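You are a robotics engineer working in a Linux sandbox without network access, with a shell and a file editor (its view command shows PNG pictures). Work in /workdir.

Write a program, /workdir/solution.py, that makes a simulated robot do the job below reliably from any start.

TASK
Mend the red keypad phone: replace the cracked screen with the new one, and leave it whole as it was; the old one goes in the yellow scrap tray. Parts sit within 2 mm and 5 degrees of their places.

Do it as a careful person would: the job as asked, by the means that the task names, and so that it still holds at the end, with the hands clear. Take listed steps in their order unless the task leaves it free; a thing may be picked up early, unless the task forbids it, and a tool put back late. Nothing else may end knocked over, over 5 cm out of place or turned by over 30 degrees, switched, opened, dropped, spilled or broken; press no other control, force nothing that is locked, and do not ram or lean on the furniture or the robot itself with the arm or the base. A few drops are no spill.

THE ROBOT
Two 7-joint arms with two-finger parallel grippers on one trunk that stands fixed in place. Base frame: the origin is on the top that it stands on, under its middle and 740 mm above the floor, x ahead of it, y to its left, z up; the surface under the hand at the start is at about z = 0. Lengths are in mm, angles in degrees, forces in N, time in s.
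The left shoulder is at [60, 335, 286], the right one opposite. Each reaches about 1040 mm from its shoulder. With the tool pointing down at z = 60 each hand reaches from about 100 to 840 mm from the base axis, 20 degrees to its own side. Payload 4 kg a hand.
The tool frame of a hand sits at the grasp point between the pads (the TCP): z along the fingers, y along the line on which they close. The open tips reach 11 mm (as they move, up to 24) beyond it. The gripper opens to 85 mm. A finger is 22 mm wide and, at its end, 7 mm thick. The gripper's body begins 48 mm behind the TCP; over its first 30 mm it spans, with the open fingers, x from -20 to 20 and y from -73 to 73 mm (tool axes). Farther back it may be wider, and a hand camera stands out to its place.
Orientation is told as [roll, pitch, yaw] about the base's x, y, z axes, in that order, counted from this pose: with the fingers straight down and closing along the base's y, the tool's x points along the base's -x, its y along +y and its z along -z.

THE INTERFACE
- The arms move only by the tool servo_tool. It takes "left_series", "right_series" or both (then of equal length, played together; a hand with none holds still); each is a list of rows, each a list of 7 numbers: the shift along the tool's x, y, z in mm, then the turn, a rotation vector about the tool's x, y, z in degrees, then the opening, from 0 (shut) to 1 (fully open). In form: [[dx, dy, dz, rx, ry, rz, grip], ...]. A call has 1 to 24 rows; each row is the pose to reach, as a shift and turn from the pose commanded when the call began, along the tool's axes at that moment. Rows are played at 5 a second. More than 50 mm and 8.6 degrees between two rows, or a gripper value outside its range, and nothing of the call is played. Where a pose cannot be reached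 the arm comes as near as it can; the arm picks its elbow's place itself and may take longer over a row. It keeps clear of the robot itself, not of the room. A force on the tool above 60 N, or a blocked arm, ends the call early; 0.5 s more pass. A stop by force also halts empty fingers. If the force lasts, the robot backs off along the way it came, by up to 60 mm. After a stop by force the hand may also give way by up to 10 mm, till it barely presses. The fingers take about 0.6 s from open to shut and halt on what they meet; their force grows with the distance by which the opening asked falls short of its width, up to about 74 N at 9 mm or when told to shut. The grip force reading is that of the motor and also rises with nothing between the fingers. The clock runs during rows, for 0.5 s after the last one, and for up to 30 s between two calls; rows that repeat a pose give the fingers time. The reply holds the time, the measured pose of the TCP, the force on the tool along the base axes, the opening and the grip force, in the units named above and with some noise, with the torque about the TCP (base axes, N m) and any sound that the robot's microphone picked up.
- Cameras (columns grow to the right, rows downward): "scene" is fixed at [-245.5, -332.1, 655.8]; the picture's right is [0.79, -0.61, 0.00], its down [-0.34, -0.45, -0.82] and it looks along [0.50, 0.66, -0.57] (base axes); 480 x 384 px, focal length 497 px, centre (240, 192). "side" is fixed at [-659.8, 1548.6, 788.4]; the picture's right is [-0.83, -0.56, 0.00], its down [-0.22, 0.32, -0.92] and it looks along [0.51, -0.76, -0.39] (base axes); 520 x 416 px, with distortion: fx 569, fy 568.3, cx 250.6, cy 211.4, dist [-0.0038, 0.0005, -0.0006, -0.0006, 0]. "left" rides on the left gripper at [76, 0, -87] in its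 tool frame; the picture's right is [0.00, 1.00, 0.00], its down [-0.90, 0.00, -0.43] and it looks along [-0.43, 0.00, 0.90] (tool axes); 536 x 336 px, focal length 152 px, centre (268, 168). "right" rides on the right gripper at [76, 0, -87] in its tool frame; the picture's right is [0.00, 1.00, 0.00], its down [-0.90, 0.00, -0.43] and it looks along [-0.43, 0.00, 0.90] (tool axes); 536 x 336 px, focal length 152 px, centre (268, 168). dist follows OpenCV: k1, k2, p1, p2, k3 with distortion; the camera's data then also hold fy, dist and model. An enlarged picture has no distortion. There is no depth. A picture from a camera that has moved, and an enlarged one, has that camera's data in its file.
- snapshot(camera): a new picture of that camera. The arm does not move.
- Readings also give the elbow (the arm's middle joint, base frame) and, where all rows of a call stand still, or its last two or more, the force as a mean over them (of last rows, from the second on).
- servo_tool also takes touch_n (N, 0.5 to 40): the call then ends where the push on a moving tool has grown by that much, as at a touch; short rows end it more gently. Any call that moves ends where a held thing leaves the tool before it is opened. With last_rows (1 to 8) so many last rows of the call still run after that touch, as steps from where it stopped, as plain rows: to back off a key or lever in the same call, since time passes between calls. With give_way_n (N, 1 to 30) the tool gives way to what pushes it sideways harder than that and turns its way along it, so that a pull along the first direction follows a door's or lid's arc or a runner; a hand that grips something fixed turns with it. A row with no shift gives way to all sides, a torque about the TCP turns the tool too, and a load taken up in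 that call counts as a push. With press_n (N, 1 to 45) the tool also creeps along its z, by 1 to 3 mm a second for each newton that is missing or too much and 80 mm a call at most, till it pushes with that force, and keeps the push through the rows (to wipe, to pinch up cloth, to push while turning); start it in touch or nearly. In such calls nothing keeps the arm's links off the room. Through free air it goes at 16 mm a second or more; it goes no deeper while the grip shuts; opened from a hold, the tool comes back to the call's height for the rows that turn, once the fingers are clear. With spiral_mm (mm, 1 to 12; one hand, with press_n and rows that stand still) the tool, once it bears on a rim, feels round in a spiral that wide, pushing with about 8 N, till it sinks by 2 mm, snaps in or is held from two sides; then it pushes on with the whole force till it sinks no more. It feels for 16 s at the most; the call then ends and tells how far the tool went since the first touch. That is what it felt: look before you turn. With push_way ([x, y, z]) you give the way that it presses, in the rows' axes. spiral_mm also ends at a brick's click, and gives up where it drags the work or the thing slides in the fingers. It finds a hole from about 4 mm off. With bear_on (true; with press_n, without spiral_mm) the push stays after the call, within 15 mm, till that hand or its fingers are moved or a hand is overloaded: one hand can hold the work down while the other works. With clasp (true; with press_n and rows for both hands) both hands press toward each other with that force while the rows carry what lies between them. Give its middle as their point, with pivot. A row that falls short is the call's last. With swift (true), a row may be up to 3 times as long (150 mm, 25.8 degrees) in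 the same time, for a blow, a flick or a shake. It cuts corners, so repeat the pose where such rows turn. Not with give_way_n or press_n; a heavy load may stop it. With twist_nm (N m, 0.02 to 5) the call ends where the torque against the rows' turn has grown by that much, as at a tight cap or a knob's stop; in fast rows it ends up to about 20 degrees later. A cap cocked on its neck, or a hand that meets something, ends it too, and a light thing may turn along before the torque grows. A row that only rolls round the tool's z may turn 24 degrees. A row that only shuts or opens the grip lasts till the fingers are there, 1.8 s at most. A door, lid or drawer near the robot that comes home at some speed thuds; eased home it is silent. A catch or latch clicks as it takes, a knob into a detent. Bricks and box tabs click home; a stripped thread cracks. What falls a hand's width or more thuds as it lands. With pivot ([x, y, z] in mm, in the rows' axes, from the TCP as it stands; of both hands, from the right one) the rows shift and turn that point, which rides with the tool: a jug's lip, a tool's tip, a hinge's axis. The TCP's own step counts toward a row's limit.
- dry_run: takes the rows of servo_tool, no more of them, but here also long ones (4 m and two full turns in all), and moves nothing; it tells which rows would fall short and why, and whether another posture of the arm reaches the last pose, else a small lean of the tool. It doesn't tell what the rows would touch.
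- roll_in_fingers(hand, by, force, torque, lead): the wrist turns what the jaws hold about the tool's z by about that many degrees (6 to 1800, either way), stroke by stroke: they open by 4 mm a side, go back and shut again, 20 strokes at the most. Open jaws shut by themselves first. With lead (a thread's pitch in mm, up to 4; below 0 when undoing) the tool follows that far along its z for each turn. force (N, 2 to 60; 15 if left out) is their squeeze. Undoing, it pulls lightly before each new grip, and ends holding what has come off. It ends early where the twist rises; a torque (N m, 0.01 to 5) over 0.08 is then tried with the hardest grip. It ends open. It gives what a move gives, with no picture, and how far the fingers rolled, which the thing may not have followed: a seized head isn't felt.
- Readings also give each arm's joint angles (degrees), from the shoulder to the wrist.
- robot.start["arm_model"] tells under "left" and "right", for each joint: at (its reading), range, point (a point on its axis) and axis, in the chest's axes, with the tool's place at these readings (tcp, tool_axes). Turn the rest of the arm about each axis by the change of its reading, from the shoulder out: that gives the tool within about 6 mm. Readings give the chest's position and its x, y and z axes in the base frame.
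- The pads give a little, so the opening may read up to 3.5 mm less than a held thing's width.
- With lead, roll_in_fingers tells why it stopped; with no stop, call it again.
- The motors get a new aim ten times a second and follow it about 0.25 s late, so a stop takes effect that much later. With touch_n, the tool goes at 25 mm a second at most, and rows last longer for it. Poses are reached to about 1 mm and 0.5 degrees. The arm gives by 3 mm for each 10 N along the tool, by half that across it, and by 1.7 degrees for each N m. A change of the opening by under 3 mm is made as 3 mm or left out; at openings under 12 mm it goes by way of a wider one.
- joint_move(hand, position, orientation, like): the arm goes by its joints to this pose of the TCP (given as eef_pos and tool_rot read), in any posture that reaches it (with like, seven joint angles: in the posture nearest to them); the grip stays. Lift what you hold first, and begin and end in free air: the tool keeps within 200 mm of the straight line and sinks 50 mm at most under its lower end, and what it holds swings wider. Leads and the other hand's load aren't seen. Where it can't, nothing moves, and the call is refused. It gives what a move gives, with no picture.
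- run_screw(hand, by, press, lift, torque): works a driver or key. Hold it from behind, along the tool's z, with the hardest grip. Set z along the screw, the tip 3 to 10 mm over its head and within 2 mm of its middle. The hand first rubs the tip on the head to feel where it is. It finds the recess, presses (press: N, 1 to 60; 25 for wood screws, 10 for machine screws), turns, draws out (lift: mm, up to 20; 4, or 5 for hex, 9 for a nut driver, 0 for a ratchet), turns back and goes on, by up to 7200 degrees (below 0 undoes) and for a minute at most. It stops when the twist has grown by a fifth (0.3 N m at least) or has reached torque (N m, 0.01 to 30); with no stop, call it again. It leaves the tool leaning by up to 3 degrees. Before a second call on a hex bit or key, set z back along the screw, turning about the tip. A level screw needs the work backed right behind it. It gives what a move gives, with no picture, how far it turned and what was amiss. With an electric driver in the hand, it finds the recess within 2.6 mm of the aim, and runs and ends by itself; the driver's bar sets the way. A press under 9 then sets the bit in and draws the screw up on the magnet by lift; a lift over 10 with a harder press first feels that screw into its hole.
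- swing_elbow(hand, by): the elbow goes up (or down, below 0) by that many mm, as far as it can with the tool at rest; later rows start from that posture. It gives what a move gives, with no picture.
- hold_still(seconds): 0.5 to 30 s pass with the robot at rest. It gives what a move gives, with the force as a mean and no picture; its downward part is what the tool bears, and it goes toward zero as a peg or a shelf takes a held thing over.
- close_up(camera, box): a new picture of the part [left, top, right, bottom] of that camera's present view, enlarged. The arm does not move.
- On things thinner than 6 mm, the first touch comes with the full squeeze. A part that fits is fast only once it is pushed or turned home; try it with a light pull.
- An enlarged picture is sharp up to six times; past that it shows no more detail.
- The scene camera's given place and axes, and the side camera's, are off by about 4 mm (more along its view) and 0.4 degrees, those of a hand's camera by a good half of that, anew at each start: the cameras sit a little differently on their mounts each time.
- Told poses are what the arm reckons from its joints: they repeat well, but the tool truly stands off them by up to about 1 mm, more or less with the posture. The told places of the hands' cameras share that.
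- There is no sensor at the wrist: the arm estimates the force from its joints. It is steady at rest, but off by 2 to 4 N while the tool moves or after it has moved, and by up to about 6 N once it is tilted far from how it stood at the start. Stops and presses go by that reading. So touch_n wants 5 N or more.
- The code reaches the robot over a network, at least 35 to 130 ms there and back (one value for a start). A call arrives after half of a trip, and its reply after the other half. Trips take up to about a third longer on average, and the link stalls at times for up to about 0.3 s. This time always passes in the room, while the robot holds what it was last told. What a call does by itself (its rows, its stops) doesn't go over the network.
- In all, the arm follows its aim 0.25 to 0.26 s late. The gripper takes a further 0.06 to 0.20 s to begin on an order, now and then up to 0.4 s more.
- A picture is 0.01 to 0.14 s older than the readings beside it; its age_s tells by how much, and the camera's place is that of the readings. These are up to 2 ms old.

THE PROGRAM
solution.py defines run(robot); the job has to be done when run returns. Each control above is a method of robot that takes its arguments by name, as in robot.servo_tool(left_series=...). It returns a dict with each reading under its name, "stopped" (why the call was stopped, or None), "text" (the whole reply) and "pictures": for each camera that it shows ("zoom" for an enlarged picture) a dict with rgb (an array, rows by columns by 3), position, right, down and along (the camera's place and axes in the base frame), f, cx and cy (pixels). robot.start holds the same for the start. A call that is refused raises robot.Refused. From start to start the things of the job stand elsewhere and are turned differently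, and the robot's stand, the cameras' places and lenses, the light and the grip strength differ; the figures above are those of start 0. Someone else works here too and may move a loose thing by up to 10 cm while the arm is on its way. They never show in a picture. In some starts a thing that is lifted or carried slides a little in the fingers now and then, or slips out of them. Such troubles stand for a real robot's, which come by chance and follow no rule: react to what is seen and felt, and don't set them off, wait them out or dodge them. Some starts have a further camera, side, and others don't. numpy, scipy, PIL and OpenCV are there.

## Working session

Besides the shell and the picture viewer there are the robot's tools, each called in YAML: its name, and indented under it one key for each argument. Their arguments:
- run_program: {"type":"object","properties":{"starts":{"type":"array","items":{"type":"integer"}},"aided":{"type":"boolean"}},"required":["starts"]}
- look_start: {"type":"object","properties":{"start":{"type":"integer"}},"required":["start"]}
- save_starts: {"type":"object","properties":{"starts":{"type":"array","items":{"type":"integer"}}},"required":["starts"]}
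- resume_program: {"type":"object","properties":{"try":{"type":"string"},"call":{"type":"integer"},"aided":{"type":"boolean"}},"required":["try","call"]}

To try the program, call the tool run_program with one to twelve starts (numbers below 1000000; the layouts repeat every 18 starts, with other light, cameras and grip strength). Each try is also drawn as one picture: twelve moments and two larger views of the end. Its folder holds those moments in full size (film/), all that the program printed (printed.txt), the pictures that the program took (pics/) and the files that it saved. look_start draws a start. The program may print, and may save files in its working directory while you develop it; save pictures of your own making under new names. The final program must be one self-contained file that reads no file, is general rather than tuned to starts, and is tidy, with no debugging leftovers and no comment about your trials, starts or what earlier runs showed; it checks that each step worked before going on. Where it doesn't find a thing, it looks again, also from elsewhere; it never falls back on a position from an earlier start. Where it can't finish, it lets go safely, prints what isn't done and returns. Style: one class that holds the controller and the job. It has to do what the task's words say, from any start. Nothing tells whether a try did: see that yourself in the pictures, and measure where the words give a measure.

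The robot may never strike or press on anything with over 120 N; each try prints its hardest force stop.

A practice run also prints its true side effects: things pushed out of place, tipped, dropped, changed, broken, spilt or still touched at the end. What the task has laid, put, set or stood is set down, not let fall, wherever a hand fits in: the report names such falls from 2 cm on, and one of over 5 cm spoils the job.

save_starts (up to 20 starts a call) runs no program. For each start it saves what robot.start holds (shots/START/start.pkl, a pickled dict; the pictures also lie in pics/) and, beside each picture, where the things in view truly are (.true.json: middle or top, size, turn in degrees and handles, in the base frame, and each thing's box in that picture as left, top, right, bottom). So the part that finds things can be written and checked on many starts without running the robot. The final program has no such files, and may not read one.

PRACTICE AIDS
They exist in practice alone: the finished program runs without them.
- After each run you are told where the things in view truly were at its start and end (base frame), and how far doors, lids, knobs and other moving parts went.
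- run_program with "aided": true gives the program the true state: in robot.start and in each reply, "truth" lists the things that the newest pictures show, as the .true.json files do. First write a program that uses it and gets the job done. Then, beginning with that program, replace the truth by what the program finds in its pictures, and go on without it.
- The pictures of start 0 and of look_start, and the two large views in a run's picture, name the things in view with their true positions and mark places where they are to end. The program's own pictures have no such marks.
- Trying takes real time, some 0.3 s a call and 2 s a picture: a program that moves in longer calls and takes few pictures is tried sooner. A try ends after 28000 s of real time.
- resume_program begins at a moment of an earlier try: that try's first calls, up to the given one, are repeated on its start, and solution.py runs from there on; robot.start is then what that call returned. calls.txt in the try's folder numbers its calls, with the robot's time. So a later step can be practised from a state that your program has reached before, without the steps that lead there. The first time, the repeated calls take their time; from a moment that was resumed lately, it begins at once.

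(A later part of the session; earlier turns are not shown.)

View /workdir/w/a.png

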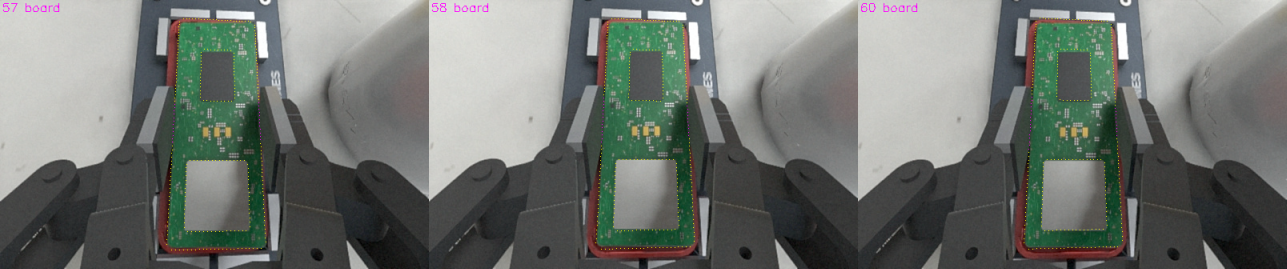

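```bash
cd /workdir/w; wc -l s_vision.py s_job.py s_dev.py; cat dev.sh fin.sh; cat s_job.py
```

```text
  386 s_vision.py
  750 s_job.py
   80 s_dev.py
 1216 total
#!/bin/bash
cd /workdir/w; cat s_vision.py s_job.py s_dev.py "$@" > ../solution.py; python3 -c "import ast;ast.parse(open('/workdir/solution.py').read())"
#!/bin/bash
cd /workdir/w; cat s_vision.py s_job.py > ../solution.py


# ---------------------------------------------------------------- hands

SIDE = {'left': 1, 'right': -1}
# Tool place, swivel and lean by which each hand comes from its start to its lookout over the bench.
WAY_IN = {'left': [((400, 620, 300), 0, 0), ((260, 640, 220), 70, 30), ((165, 640, 170), 90, 50)],
          'right': [((330, 0, 280), 45, 15), ((260, 100, 170), 90, 50)]}


def leaning(hand, swivel=90, lean=50):
    return turn(-X * SIDE[hand] * lean) @ turn(Z * SIDE[hand] * swivel) @ np.diag([-1.0, 1.0, -1.0])


def pad_corner(opening):
    """The low corner of the pads of a leaning hand, in the tool frame."""
    return pose((-11, 0, fingertip(opening)))


def within_lean(tool, opening, least=20, most=57):
    """The tool pose, turned about its pad corners so that its lean from the vertical is within the limits."""
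    lean = np.degrees(np.arctan2(tool[2, 0], -tool[2, 2]))
    corner = pad_corner(opening)
    return tool @ corner @ pose(R=turn(Y * (np.clip(lean, least, most) - lean))) @ inv(corner)


def reach_for(hand, T, spot, opening, most=57):
    """The tool pose that has the pad corners at this spot of a thing."""
    return within_lean(T @ pose(spot, leaning(hand)) @ inv(pad_corner(opening)), opening, min(most, 36), most)


def gripper_points(opening):
    shares = np.stack(np.meshgrid(*(np.linspace(0, 1, count) for count in (5, 3, 8))), -1).reshape(-1, 3)
    points = np.vstack([low + shares * (high - low) for low, high in gripper_boxes(opening)])
    return np.vstack([points, points * (1, -1, 1)])


def lattice(width, length, z=0.0):
    return np.array([(x * width, y * length, z) for x in np.linspace(-0.5, 0.5, 5) for y in np.linspace(-0.5, 0.5, 7)])


# ---------------------------------------------------------------- the job

STACK = ('cover', 'frame', 'board', 'plate', 'cracked screen')
FIXTURES = {'rest': (290, 150), 'jig': (86, 172), 'faceplate': (62, 124), 'tray': (100, 120),
            'pedestal': (26, 34), 'mat': (80, 90)}
REST_TOP, PHONE_TOP, JIG_TOP, FACEPLATE_TOP = 11, 32, 6, 25
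TRAY_TOP, TRAY_FLOOR, PEDESTAL_TOP, MAT_TOP = 25, 4, 11, 3
# Where the parts are laid out, from the middle of the rest.
SLOTS = {'cover': (-103, 15), 'frame': (-37, 11), 'board': (97, 16),
         'plate': (31, 47), 'cracked screen': (31, 0), 'new screen': (31, -47)}
# Points, from the phone, by which the hands pass the jig and the robot's own column.
LANES = {'left': [(0, 110, 0)], 'right': [(80, -110, 0), (80, 110, 0)]}
NUDGES = ((0, 0), (0, 0), (0, 0.45), (0, -0.45), (0.4, 0), (-0.4, 0), (0, 0.9), (0, -0.9))
# Ways to take a part: where along its length, and the hand's greatest lean. The first is the plain grip.
GRIPS = [(share, lean) for lean in (57, 38, 24) for share in (0, 0.18, -0.18, 0.34, -0.34)]
TRIES = 8


class PhoneRepair:
    """Controller for both hands, and the repair itself. A step that can't be done raises RuntimeError."""

    def __init__(self, robot):
        self.robot, self.reply = robot, robot.start
        self.aim = {hand: self.tool(hand) for hand in SIDE}
        self.asked = {hand: 85.0 for hand in SIDE}
        self.mount = {hand: inv(self.tool(hand)) @ camera_pose(robot.start['pictures'][hand]) for hand in SIDE}
        self.camera_shift = {hand: np.zeros(3) for hand in SIDE}
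        self.phone = None       # pose of the cover's top on the whole phone
        self.places = {}        # last known poses of the parts and fixtures
        self.trail = []         # where the part last picked up has been
        self.holding = None     # (hand, name) of the part in the fingers
        self.in_hand = None     # its pose in the tool frame
        self.slots = dict(SLOTS)
        self.pinch = 1.5        # depth of a grip that takes the plate and leaves the screen under it
        self.sounds = []        # what was heard during the present step
        self.blocks = 0         # how often an arm was blocked

    # -------- moving

    def tool(self, hand):
        R = Rotation.from_euler('xyz', self.reply[hand + '_tool_rot'], degrees=True).as_matrix()
        return pose(self.reply[hand + '_eef_pos'], R @ np.diag([-1.0, 1.0, -1.0]))

    def opening(self, hand):
        return self.reply[hand + '_grip_width']

    @property
    def clicked(self):
        return 'snap' in self.sounds

    def series(self, hand, poses):
        steps = [inv(self.aim[hand]) @ T for T in poses]
        return {hand + '_series': [[float(v) for v in (*S[:3, 3], *rotvec(S), self.asked[hand] / 85)] for S in steps]}

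    def play(self, hand, poses, loaded=False, **options):
        """Run through the tool poses; False if that was cut short.

        In free air the aim is drawn toward the measured pose, so that repeated moves close in on their goal.
        """
        for first in range(0, len(poses), 24):
            batch = poses[first:first + 24]
            self.reply = self.robot.servo_tool(**self.series(hand, batch), **options)
            for heard in re.findall(r'^heard:(.*)', self.reply['text'], re.MULTILINE):
                self.sounds += re.findall(r'\w+', heard)
            if self.reply['stopped'] or 'out of reach' in self.reply['text']:
                self.aim[hand] = self.tool(hand)
                if 'blocked' in (self.reply['stopped'] or ''):
                    self.blocks += 1
                    if self.blocks == 4:
                        raise RuntimeError(f'the {hand} arm is blocked')
                return False
            self.aim[hand] = batch[-1]
        if not loaded:
            self.aim[hand] = blend(self.aim[hand], self.tool(hand), 0.4)
        return True

    def move(self, hand, *goals, step=30.0, **options):
        poses = [self.aim[hand]]
        for goal in goals:
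            start = poses[-1]
            shift, spin = gap(goal, start)
            count = int(np.ceil(max(np.linalg.norm(shift) / step, np.linalg.norm(spin) / 8, 1)))
            poses += [blend(start, goal, (i + 1) / count) for i in range(count)]
        return self.play(hand, poses[1:], **options)

    def can_reach(self, hand, poses):
        return 'every row is in reach' in self.robot.dry_run(**self.series(hand, poses))['text']

    def rise(self, hand, height, step=10.0):
        return self.move(hand, moved(self.aim[hand], Z * height), step=step)

    def settle(self, hand, goal, sideways, height=0.5):
        """Come down onto the goal in short hops until the hand stands on it within these tolerances."""
        for _ in range(8):
            if not self.move(hand, moved(goal, Z * 3), moved(goal, Z * 3), goal, step=8):
                return False
            shift, spin = gap(self.tool(hand), goal)
            if (np.abs([*shift, spin[2]]) < (sideways, sideways, height, sideways)).all():
                break
        return np.abs(shift).max() < 1.5

    def touch(self, hand, depth, force=6):
        """Go down gently; True if something was met on the way."""
        if not self.move(hand, moved(self.aim[hand], -Z * depth), step=1.5, loaded=True, touch_n=force):
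            return True
        lag = self.tool(hand)[2, 3] - self.aim[hand][2, 3]
        if lag > 1.0:
            self.move(hand, moved(self.aim[hand], Z * (lag - 0.5)), loaded=True)
        return lag > 1.0

    def grip(self, hand, opening):
        self.asked[hand] = opening
        return self.play(hand, [self.aim[hand]], loaded=True)

    def route(self, hand, start, goal, step):
        """Poses from start to goal along the hand's lane."""
        a, b = start[:3, 3], goal[:3, 3]
        lane = [p for p in apply(self.phone, LANES[hand]) if min(a[1], b[1]) + 10 < p[1] < max(a[1], b[1]) - 10]
        points = np.array([a, *sorted(lane, key=lambda p: abs(p[1] - a[1])), b])[:, :2]
        way = np.r_[0, np.cumsum(np.linalg.norm(np.diff(points, axis=0), axis=1) + 1e-6)]
        count = int(np.ceil(max(way[-1] / step, np.linalg.norm(gap(goal, start)[1]) / 5)))
        poses = [blend(start, goal, i / count) for i in range(count + 1)]
        for i, T in enumerate(poses):
            T[:2, 3] = [np.interp(way[-1] * i / count, way, column) for column in points.T]
        return poses

    def travel(self, hand, goal, opening):
        """Take the empty hand to a tool pose, over everything on the bench."""
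        if self.asked[hand] > opening + 20:
            self.grip(hand, opening)
        self.asked[hand] = opening
        for _ in range(2):
            poses = []
            if np.linalg.norm(gap(goal, self.aim[hand])[0][:2]) > 15:
                poses = [moved(T, Z * max(0, 76 - T[2, 3])) for T in self.route(hand, self.aim[hand], goal, 29)]
            if self.move(hand, *poses, goal, step=35) or 'the other arm' not in self.reply['text']:
                return
            self.move(hand, moved(self.aim[hand], (40, 0, 10)))

    def withdraw(self, hand):
        """Take a hand back to its lookout, out of the other's way."""
        place, swivel, lean = WAY_IN[hand][-1]
        for _ in range(3):
            self.travel(hand, pose(place, leaning(hand, swivel, lean)), 60)
            if np.linalg.norm(self.tool(hand)[:3, 3] - place) < 30:
                return
        raise RuntimeError(f'the {hand} hand could not draw back')

    # -------- looking

    def view(self, hand, picture):
        tool = self.tool(hand)
        view = dict(picture, tool=tool, opening=self.opening(hand))
        view['position'] = picture['position'] + tool[:3, :3] @ self.camera_shift[hand]
        view['root'] = np.sqrt(picture['rgb'].astype(np.float32) / 255)
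        return view

    def look(self, hand, points=None):
        """A new view from the hand's camera, enlarged to just show the points."""
        if points is not None:
            camera, picture = self.tool(hand) @ self.mount[hand], self.robot.start['pictures'][hand]
            uv = project(dict(picture, position=camera[:3, 3], right=camera[:3, 0], down=camera[:3, 1],
                              along=camera[:3, 2]), points)
            whole = np.array(picture['rgb'].shape[1::-1])
            low, high = np.clip([uv.min(0), uv.max(0)], 0, whole)
            share = max(((high - low) / whole).max(), 1 / 6)
            if share < 0.9:
                corner = np.clip((low + high - share * whole) / 2, 0, (1 - share) * whole)
                box_ = [int(v) for v in (*corner, *(corner + share * whole))]
                return self.view(hand, self.robot.close_up(camera=hand, box=box_)['pictures']['zoom'])
        return self.view(hand, self.robot.snapshot(camera=hand)['pictures'][hand])

    def measure(self, hand, name, guess):
        """The pose of a part near the guess, or None.

        One picture tells height and tilt only roughly. So they are taken from where the part is held,
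        or from its seat or what it lies on, if the picture agrees with that.
        """
        part = PARTS[name]
        view = self.look(hand, apply(guess, lattice(part.size[0] + 18, part.size[1] + 18)))
        T, score = fit(view, part, guess)
        if score < (FOUND if self.holding else SURE):
            other, other_score = fit_widely(view, part, guess)
            if other_score > score + 0.05:
                T, score = other, other_score
        if score < FOUND:
            return None
        lying = flat(0, 0, self.ground([T[:3, 3]], name, -2)[0] + part.size[2])
        seated = np.linalg.norm(gap(T, self.seat(name))[0][:2]) < 4
        for likely in [guess] if self.holding else [self.seat(name)] * int(seated) + [lying]:
            likely = likely @ flat(0, 0, 0, heading(T) - heading(likely))
            errors = np.abs([*rotvec(inv(likely) @ T)[:2], T[2, 3] - likely[2, 3]])
            if (errors < (1.5 + 120 / part.size[1], 4.5, 1.8 + part.size[2] / 6)).all():
                return fit(view, part, pose((*T[:2, 3], likely[2, 3]), likely[:3, :3]), 1, 1, 0.01)[0]
        return T

    def ground(self, points, but, margin=4):
        """The height of the highest known thing under each point."""
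        tops = np.zeros(len(points))
        for name, T in self.places.items():
            size = FIXTURES[name] if name in FIXTURES else PARTS[name].size[:2]
            if name != but:
                over = (np.abs(apply(inv(T), points)[:, :2]) < np.divide(size, 2) + margin).all(1)
                tops = np.maximum(tops, over * apply(T, lattice(*size))[:, 2].max())
        return tops

    def clearance(self, tool, name):
        """How far the gripper, opened for this part, stays above the other things."""
        points = apply(tool, gripper_points(PARTS[name].size[0] + 8))
        return (points[:, 2] - self.ground(points, name, 0.5)).min()

    def survey_from(self, hand, spot, half):
        """A view of the bench round a spot, from behind and above it."""
        self.travel(hand, reach_for(hand, flat(*spot[:2], 85), Y * 45 * SIDE[hand], 85), 85)
        return self.look(hand, lattice(2 * half, 2 * half) + spot)

    def find(self, hand, name, spots):
        """Search for a part round these spots, then farther afield."""
        part = PARTS[name]
        for aside in ((0, 0), (45, 25), (-45, -25), (0, 100), (0, -100)):
            for spot in spots:
                spot = np.array([*np.add(spot[:2], aside), 0])
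                spot[2] = min(self.ground([spot], name)[0], 15) + part.size[2]
                T, score = search(self.survey_from(hand, spot, 100), part, spot, 115)
                if score > FOUND:
                    if name == 'plate' and abs(heading(T)) > 90:
                        T = T @ flat(0, 0, 0, 180)
                    self.places[name] = pose(T[:3, 3], T[:3, :3] if tilt(T) > 5 else turn(Z * heading(T)))
                    return
        raise RuntimeError(f'the {name} was not found')

    def hover(self, hand, name):
        """Stand with open fingers above the part's last known place; True if it is seen there."""
        part = PARTS[name]
        for _ in range(3):
            guess = self.places[name]
            above = reach_for(hand, guess, (0, SIDE[hand] * max(0, part.size[1] / 2 - 48), 0), part.size[0])
            height = max(16 + part.size[0] * abs(guess[2, 0]) / 2, 5 - self.clearance(above, name))
            self.travel(hand, moved(above, Z * height), part.size[0] + 10)
            T = self.measure(hand, name, guess)
            if T is None:
                return False
            self.places[name] = T
            if np.linalg.norm(gap(T, guess)[0]) < 4:
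                break
        return True

    def locate(self, hand, name):
        """Hover above the part, wherever it has got to."""
        for _ in range(3):
            if self.hover(hand, name):
                return self.places[name]
            self.find(hand, name, [self.places[name][:3, 3]] + self.trail[::-1])
< truncated lines 304-455 >
...ingertips, for this tool pose."""
        width, length, thickness = PARTS[self.holding[1]].size
        tips = [(0, side * (width / 2 + 9), 0) for side in (-1, 1)]
        return np.vstack([apply(tool @ self.in_hand, lattice(width, length, -thickness)),
                          apply(tool @ pad_corner(width), tips)])

    def carry(self, goal):
        """Bring the held part low over the bench to just above the goal; False if it slipped out."""
        hand, name = self.holding
        width = PARTS[name].size[0]
        tools = [within_lean(T @ inv(self.in_hand), width) for T in self.route(hand, self.places[name], goal, 12)]
        heights = []
        for tool in tools:
            points = self.outline(tool)
            room = min(points[:, 2].min() - self.ground(points, name).max(), self.clearance(tool, name) + 1)
            heights.append(tool[2, 3] + 7 - room)
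        index = np.arange(len(tools))
        for i, tool in enumerate(tools):
            tool[2, 3] = np.max(heights - 5.0 * np.maximum(np.abs(index - i) - 1, 0))
        self.trail += [apply(tool, self.in_hand[:3, 3]) for tool in tools[7::7]]
        arrived = self.move(hand, *tools, step=14)
        if not self.holds():
            self.trail = [p for p in self.trail if np.linalg.norm(p - self.trail[0]) + 40
                          < np.linalg.norm(self.places[name][:3, 3] - self.trail[0])]
            self.let_go()
            self.find(hand, name, [self.places[name][:3, 3]] + self.trail[::-1])
            return False
        if not arrived and np.linalg.norm(gap(self.tool(hand), tools[-1])[0]) > 8:
            raise RuntimeError(f'the way for the {name} is blocked')
        return True

    def put_down(self, floor):
        """Lower the held part till it bears on what is under it, and let go."""
        hand, name = self.holding
        for force in (6, 10):
            room = self.outline(self.tool(hand))[:, 2].min() - floor
            if not self.holds() or (self.touch(hand, room + 7, force)
                                    and self.outline(self.tool(hand))[:, 2].min() < floor + 2.5):
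                break
        self.holds()
        T, thickness = self.places[name], PARTS[name].size[2]
        self.places[name] = flat(*T[:2, 3], floor + thickness, heading(T))
        self.let_go()

    def lay_out(self, hand, name):
        """Bring a part to its slot on the rest; if it dips between the ribs, a little beside that."""
        nudge = 0
        for _ in range(TRIES):
            if self.holding is None:
                self.pick(hand, name)
            slot = self.slot(name) @ pose(Y * nudge)
            if self.carry(slot):
                self.put_down(self.places['rest'][2, 3])
                T = self.locate(hand, name)
                if tilt(T) >= 5:
                    nudge = -3 if nudge > 0 else 3
                elif np.linalg.norm(gap(T, slot)[0][:2]) < 5 and abs(heading(T) - heading(slot)) < 8:
                    return
        raise RuntimeError(f'the {name} could not be laid on the rest')

    # -------- building up

    def off_seat(self, name):
        """How far the part's farthest corner is to the side of its seat, and how far its middle is above it."""
        error = inv(self.seat(name)) @ self.places[name]
        points = lattice(*PARTS[name].size[:2])
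        return np.abs(apply(error, points) - points)[:, :2].max(), error[2, 3]

    def insert(self, name):
        """Lower the held part between its guides; False if it didn't go in."""
        part, seat = PARTS[name], self.seat(name)
        drift = np.zeros(3)
        for nudge in NUDGES:
            if not self.gauge():
                return False
            goal = moved(seat @ pose((*nudge, 0)), -drift) @ inv(self.in_hand)
            self.settle('left', moved(goal, Z * (part.rim + 2)), 0.25)
            self.touch('left', part.rim + 5)
            if not self.gauge():
                return False
            aside, above = self.off_seat(name)
            low = above < max(1.3, 1.3 * part.snaps + 0.4 * part.rim) and tilt(self.places[name]) < 3
            if self.clicked or (low and aside < 1.2):
                return True
            drift += 0.5 * np.clip(gap(self.tool('left'), goal)[0], -0.5, 0.5) * (1, 1, 0)
            self.rise('left', part.rim + 4 - min(above, part.rim), 3)
        return False

    def press(self, limit):
        """Push straight down with the left hand till the part clicks or the force is reached."""
        start, unloaded = self.tool('left'), self.reply['left_ft_force'][2]
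        way = -Z + 0.45 * start[:3, 2] * (1, 1, 0)
        for _ in range(20):
            load = self.reply['left_ft_force'][2] - unloaded
            if self.clicked or load > limit or start[2, 3] - self.tool('left')[2, 3] > 3.5:
                break
            if not self.move('left', moved(self.aim['left'], way * (1.3 if load < limit - 10 else 0.7)), loaded=True):
                break
        self.move('left', self.tool('left'), step=3, loaded=True)

    def press_home(self, name):
        """Press on the part with the fingertips, at its middle and then toward its ends."""
        for share, limit in ((0, 50), (0.2, 40), (-0.2, 40), (0, 53)):
            if not self.clicked:
                level = reach_for('left', self.places[name], (0, share * PARTS[name].size[1], 0), 20)
                self.asked['left'] = 20
                self.move('left', moved(level, Z * 12), moved(level, Z * 5), step=4)
                self.touch('left', 9)
                self.press(limit)
                self.rise('left', 10)

    def install(self, name):
        """Put a part back into the phone, and check by sight and touch that it is home."""
        part, seat = PARTS[name], self.seat(name)
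        for _ in range(TRIES):
            if not self.pick('left', name):
                self.lay_out('left', name)
                continue
            self.sounds = []
            if not self.carry(seat):
                continue
            if not self.insert(name):
                if self.holds():
                    self.lay_out('left', name)
                else:
                    self.let_go()
                continue
            if part.snaps:
                self.press(32)
            self.let_go()
            self.locate('left', name)
            if self.off_seat(name)[0] < 1.3 and tilt(self.places[name]) < 6:
                if part.snaps:
                    self.press_home(name)
                if -1.2 < self.tap('left', seat) < 0.7 and (self.clicked or not part.snaps):
                    self.places[name] = seat
                    return
        raise RuntimeError(f'the {name} did not go home')

    # -------- the steps

    def come_in(self, hand):
        """Bring a hand to its lookout, and learn on the way how its camera sits."""
        self.grip(hand, 40)
        calibrated = False
        for place, swivel, lean in WAY_IN[hand]:
            if not calibrated:
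                tool = self.tool(hand)
                view = self.look(hand, apply(tool, [(11, y, z) for y in (-45, 45) for z in (-22, 32)]))
                shift, score = camera_error(view, tool, self.opening(hand))
                calibrated = score > 0.55
                self.camera_shift[hand] = shift * calibrated
            self.move(hand, pose(place, leaning(hand, swivel, lean)))

    def survey(self):
        """Find the rest and the phone, and feel the height of the phone's top."""
        self.come_in('left')
        lookout = self.aim['left']
        self.asked['left'] = 85
        for shift in ((0, 0, 0), (0, -80, 0), (70, 0, 70), (0, -160, 0)):
            self.move('left', moved(lookout, shift))
            view, ahead = self.look('left'), (lookout[:3, 3] - Y * 200) * (1, 1, 0)
            for rest in find_areas(view, 'blue', ahead + Z * 2, 400, FIXTURES['rest'])[:1]:
                self.places['rest'] = moved(rest, Z * (REST_TOP - 2))
            for area in find_areas(view, 'red', ahead + Z * (PHONE_TOP - 4), 400, PARTS['cover'].size[:2])[:3]:
                if self.phone is None:
                    near = self.look('left', apply(area, lattice(110, 170)))
                    T, score = search(near, PARTS['cover'], area[:3, 3] + Z * 4, 80)
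                    if score > FOUND and tilt(T) < 10:
                        self.phone = flat(*T[:2, 3], PHONE_TOP, heading(T))
            if 'rest' in self.places and self.phone is not None:
                break
        else:
            raise RuntimeError('the phone or the ribbed rest was not found')
        self.places['cover'] = self.phone
        T = self.locate('left', 'cover')
        self.phone = flat(*T[:2, 3], T[2, 3] + self.tap('left', T), heading(T))
        self.places['rest'] = moved(self.places['rest'], Z * (self.phone[2, 3] - PHONE_TOP))
        self.places['jig'] = moved(self.phone, Z * (JIG_TOP - PHONE_TOP))
        self.places['faceplate'] = moved(self.phone, Z * (FACEPLATE_TOP - PHONE_TOP))
        self.places.update({name: self.seat(name) for name in STACK})

    def part_plate_from_screen(self):
        """If the cracked screen came along under the plate, lift the plate off it with a shallower grip."""
        for _ in range(TRIES):
            if self.places['plate'][2, 3] < self.slot('plate')[2, 3] + 1.8:
                return
            self.places['cracked screen'] = moved(self.places['plate'], -Z * PARTS['plate'].size[2])
            self.slots.update({'plate': self.slots['cracked screen'], 'cracked screen': self.slots['plate']})
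            self.pinch -= 0.12
            self.lay_out('left', 'plate')
        raise RuntimeError('the plate did not come off the cracked screen')

    def take_off(self, name, below):
        """Pull a clipped part off. What is under it may come loose or come along, and is then pressed back."""
        for _ in range(TRIES):
            self.sounds = []
            self.lay_out('left', name)
            if self.hover('left', below) or self.tap('left', self.seat(below)) > -2.5:
                if self.sounds.count('pop') > 1:
                    self.press_home(below)
                return
            self.install(name)
        raise RuntimeError(f'the {name} did not come off alone')

    def take_apart(self):
        for count, name in enumerate(STACK):
            if self.hover('left', name) and self.lies_at(name, self.seat(name), 1.5):
                seen = self.places[name] @ inv(pose(PARTS[name].seat))
                self.phone = blend(self.phone, flat(*seen[:2, 3], self.phone[2, 3], heading(seen)), 1 / (count + 1))
            if PARTS[name].snaps:
                self.take_off(name, STACK[count + 1])
            else:
                self.lay_out('left', name)
            if name == 'plate':
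                self.part_plate_from_screen()

    def find_tray(self):
        """Look from where the right hand is; True if the tray is in view."""
        middle = apply(self.phone, (0, -200, 0)) * (1, 1, 0) + Z * TRAY_TOP / 2
        for tray in find_areas(self.look('right'), 'yellow', middle, 350, FIXTURES['tray'])[:1]:
            self.places['tray'] = moved(tray, Z * TRAY_TOP / 2)
            return True
        return False

    def search_tray(self):
        for shift in ((0, 0, 0), (-70, 0, 0), (0, -80, 30), (-90, -80, 30)):
            place, swivel, lean = WAY_IN['right'][-1]
            self.travel('right', pose(np.add(place, shift), leaning('right', swivel, lean)), 85)
            if self.find_tray():
                return
        raise RuntimeError('the scrap tray was not found')

    def bring_new_screen(self):
        self.withdraw('left')
        self.come_in('right')
        self.find('right', 'new screen', apply(self.phone, [(80, -160, 0), (80, -80, 0)]))
        T = self.locate('right', 'new screen')
        self.places['pedestal'] = flat(*T[:2, 3], PEDESTAL_TOP, heading(T))
        self.places['mat'] = flat(*T[:2, 3], MAT_TOP, heading(T)) @ pose(-5 * X)
        self.lay_out('right', 'new screen')
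        self.withdraw('right')

    def tray_goal(self, name):
        """A pose for the held part on the tray's floor that the right hand can reach."""
        goals = [flat(*self.places['tray'][:2, 3], TRAY_FLOOR + PARTS[name].size[2], yaw) for yaw in (35, 55, 15, 75, 0)]
        for goal in goals:
            poses = self.route('right', moved(self.places[name], Z * 25), moved(goal, Z * 25), 40)[-23:] + [goal]
            if self.can_reach('right', [T @ inv(self.in_hand) for T in poses]):
                return goal
        return goals[0]

    def in_tray(self, name):
        """Whether the part is seen lying low with the tray's yellow all round it."""
        T, around = self.locate('right', name), lattice(50, 58, -PARTS[name].size[2])
        view = self.look('right', apply(T, lattice(80, 90)))
        around = apply(T, around[(np.abs(around[:, :2]) > (20, 24)).any(1)])
        around = around[visible(view, around)]
        return T[2, 3] < 15 and len(around) > 4 and colour_map(sample(view, around[None]), 'yellow').mean() > 0.7

    def scrap(self, name):
        """Set a part down in the tray."""
        self.withdraw('left')
        for _ in range(TRIES):
            self.search_tray()
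            self.pick('right', name)
            if self.carry(self.phone @ flat(40, -185, 0, 20)):
                self.find_tray()
                if self.carry(self.tray_goal(name)):
                    self.put_down(TRAY_FLOOR)
            if self.in_tray(name):
                self.withdraw('right')
                return
        raise RuntimeError(f'the {name} is not in the tray')

    def give_up(self):
        """Set down what is held and lift the hands clear."""
        if self.holding:
            hand, name = self.holding
            if self.holds():
                self.touch(hand, max(5, self.outline(self.tool(hand))[:, 2].min() + 3))
            self.let_go()
        for hand in SIDE:
            self.rise(hand, max(0, 110 - self.aim[hand][2, 3]))

    def run(self):
        steps = [('find the phone', self.survey), ('take the phone apart', self.take_apart),
                 ('bring the new screen', self.bring_new_screen),
                 ('fit the new screen', partial(self.install, 'new screen')),
                 ('scrap the cracked screen', partial(self.scrap, 'cracked screen'))]
        steps += [(f'fit the {name}', partial(self.install, name)) for name in STACK[-2::-1]]
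        steps += [('draw the hand back', partial(self.withdraw, 'left'))]
        for index, (_, step) in enumerate(steps):
            try:
                self.trail = []
                step()
            except (RuntimeError, self.robot.Refused) as trouble:
                print(f'Stopped: {trouble}. Not done: ' + ', '.join(title for title, _ in steps[index:]) + '.')
                self.give_up()
                return
        print('Done: the phone is whole with its new screen, and the cracked one is in the scrap tray.')


def run(robot):
    PhoneRepair(robot).run()
```

```bash
cd /workdir/w; sed -n 296,460p s_job.py
```

```text
    def tap(self, hand, T, opening=28):
        """How much higher than T the top of a part is felt to be."""
        level = reach_for(hand, T, (0, 0, 0), opening)
        self.asked[hand] = opening
        self.move(hand, moved(level, Z * 9), moved(level, Z * 4), step=4)
        self.touch(hand, 9)
        height = self.tool(hand)[2, 3] - level[2, 3]
        self.move(hand, moved(level, Z * 7))
        return height

    # -------- handling parts

    def seat(self, name):
        return self.phone @ pose(PARTS[name].seat)

    def slot(self, name):
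        return self.places['rest'] @ pose((*self.slots[name], PARTS[name].size[2]))

    def lies_at(self, name, T, tolerance):
        return name in self.places and np.linalg.norm(gap(self.places[name], T)[0]) < tolerance

    def holds(self):
        """Whether the part is still between the pads; it is noted where it was last."""
        hand, name = self.holding
        self.places[name] = self.tool(hand) @ self.in_hand
        return abs(self.opening(hand) - PARTS[name].size[0]) < 3.5

    def gauge(self):
        """Measure how the part sits in the fingers; False if it isn't seen there."""
        hand, name = self.holding
        T = self.measure(hand, name, self.places[name]) if self.holds() else None
        if T is None or abs(T[2, 3] - self.places[name][2, 3]) > 6:
            return False
        self.places[name], self.in_hand = T, inv(self.tool(hand)) @ T
        return True

    def let_go(self):
        hand, name = self.holding
        self.grip(hand, PARTS[name].size[0] + 9)
        self.holding = None
        self.rise(hand, 18)

    def in_place(self, name):
        """Whether the part lies level in its seat or its slot, where the plain grip takes it."""
        return tilt(self.places[name]) < 1 and (self.lies_at(name, self.seat(name), 2.5)
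                                                or self.lies_at(name, self.slot(name), 6))

    def grip_pose(self, hand, name, grip, depth):
        (width, length, _), (share, lean) = PARTS[name].size, grip
        return reach_for(hand, self.places[name], (0, PARTS[name].grip[0] + share * length, -depth), width, lean)

    def choose_grip(self, hand, name, failed):
        """The grip within reach that leaves the fingers most room, is plainest and has failed least."""
        if self.lies_at(name, self.seat(name), 2.5) or (self.in_place(name) and len(failed) < 3):
            return GRIPS[0]
        depth, thickness = PARTS[name].grip[1], PARTS[name].size[2]
        room = np.array([self.clearance(self.grip_pose(hand, name, grip, min(depth, thickness)), name) for grip in GRIPS])
        costs = np.clip(min(room.max(), 0) - room, 0, 5)
        costs += [2 * abs(share) + (57 - lean) / 30 + 0.3 * failed.count((share, lean)) ** 2 for share, lean in GRIPS]
        for index in np.argsort(costs, kind='stable'):
            if self.can_reach(hand, [self.grip_pose(hand, name, GRIPS[index], down) for down in (-12, depth)]):
                return GRIPS[index]
        return GRIPS[0]

    def reach_down(self, hand, name, grip, deeper):
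        """Bring the open fingers down beside the part; False if they didn't get there."""
        part, T = PARTS[name], self.places[name]
        if name == 'plate' and any(self.lies_at(screen, T, 12) for screen in ('cracked screen', 'new screen')):
            self.places[name] = moved(T, Z * self.tap(hand, T))
            goal = self.grip_pose(hand, name, grip, self.pinch + deeper / 2)
            self.asked[hand] = part.size[0] + 9
            return self.move(hand, moved(goal, Z * 6)) and self.settle(hand, goal, 0.7, 0.12)
        depth = part.grip[1] + 2 * abs(deeper) + (0 if self.in_place(name) else 1.5 + part.size[2] / 6)
        goal, over = self.grip_pose(hand, name, grip, depth), depth + 2.5
        if not self.in_place(name):
            over = max(over + 1, 1 - self.clearance(goal, name))
        self.asked[hand] = part.size[0] + 9
        if grip != GRIPS[0]:
            self.move(hand, moved(goal, Z * max(over + 5, self.aim[hand][2, 3] - goal[2, 3])))
        if not self.settle(hand, moved(goal, Z * over), 0.45 if self.in_place(name) else 0.9):
            return False
        self.touch(hand, over)
        return self.tool(hand)[2, 3] < goal[2, 3] + depth + 1

    def drag(self, hand, name):
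        """Slide a part toward even ground, with the shut fingertips on its top."""
        T, (width, length, _) = self.places[name], PARTS[name].size

        def unevenness(goal):
            heights = self.ground(apply(goal, lattice(width + 24, length)), name)
            return heights.std() + np.linalg.norm(gap(goal, self.slot(name))[0]) / 30

        level = flat(*T[:3, 3], heading(T))
        goal = min((moved(level, turn(Z * angle) @ X * 22) for angle in range(0, 360, 45)), key=unevenness)
        self.asked[hand] = 0
        self.move(hand, moved(reach_for(hand, level, (0, 0, 0), 0), Z * 14), step=4)
        if self.touch(hand, 20):
            self.move(hand, moved(self.aim[hand], gap(goal, level)[0]), step=2, loaded=True,
                      press_n=7, push_way=(-self.aim[hand][2, :3]).tolist())
            self.aim[hand], self.places[name] = self.tool(hand), goal
        self.rise(hand, 15)

    def rock(self, hand, name):
        """Tilt the gripped part to one side, under a light pull, till its clips let go."""
        start, heard = self.aim[hand], self.sounds.count('pop')
        foot = self.places[name] @ pose(-Z * PARTS[name].size[2])
        for angle in range(10):
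            tilted = foot @ pose(3 * Z, turn(Y * angle)) @ inv(foot) @ start
            if not self.move(hand, tilted, step=0.6, loaded=True) or self.sounds.count('pop') > heard:
                break
        self.move(hand, moved(start, Z * 4), step=1, loaded=True)

    def lift(self, hand, name):
        """Raise the gripped part clear. The frame is clipped about as firmly as the phone is to the jig."""
        start = self.aim[hand]
        if not (PARTS[name].snaps and self.lies_at(name, self.seat(name), 3)):
            return self.rise(hand, 8, 2)
        if name == 'frame':
            self.rock(hand, name)
        return self.move(hand, moved(start, Z * 15), step=0.6)

    def pick(self, hand, name):
        """Find the part, grip it by its sides and lift it clear; True if it was the plain grip."""
        part, failed = PARTS[name], []
        for attempt, deeper in enumerate((0, 0.25, 0.5, 0, -0.2, 0.8, 0.3, 1.2, 0.6, 0.2, 1.5, 0.8)):
            self.trail = [self.locate(hand, name)[:3, 3]]
            leans_aside = abs(self.places[name][2, 0]) > 0.12
            if len(failed) >= (1 if leans_aside else 2) and not self.in_place(name):
                self.drag(hand, name)
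                self.locate(hand, name)
                failed = []
            grip = self.choose_grip(hand, name, failed)
            failed.append(grip)
            plain = grip == GRIPS[0] and self.in_place(name)
            if self.reach_down(hand, name, grip, deeper):
                T = self.places[name]
                self.holding, self.in_hand = (hand, name), inv(self.tool(hand)) @ T
                self.grip(hand, part.size[0] - 11)
                if self.holds():
                    self.lift(hand, name)
                    if self.holds():
                        return self.gauge() and plain
                self.holding, self.places[name] = None, T
                if self.opening(hand) > part.size[0] - 7:
                    self.grip(hand, self.opening(hand) + 4)
            self.rise(hand, 18)
        raise RuntimeError(f'the {name} could not be picked up')

    def outline(self, tool):
        """Points on the underside of the held part and of the fingertips, for this tool pose."""
        width, length, thickness = PARTS[self.holding[1]].size
        tips = [(0, side * (width / 2 + 9), 0) for side in (-1, 1)]
        return np.vstack([apply(tool @ self.in_hand, lattice(width, length, -thickness)),
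                          apply(tool @ pad_corner(width), tips)])

    def carry(self, goal):
        """Bring the held part low over the bench to just above the goal; False if it slipped out."""
        hand, name = self.holding
        width = PARTS[name].size[0]
        tools = [within_lean(T @ inv(self.in_hand), width) for T in self.route(hand, self.places[name], goal, 12)]
        heights = []
        for tool in tools:
            points = self.outline(tool)
            room = min(points[:, 2].min() - self.ground(points, name).max(), self.clearance(tool, name) + 1)
```

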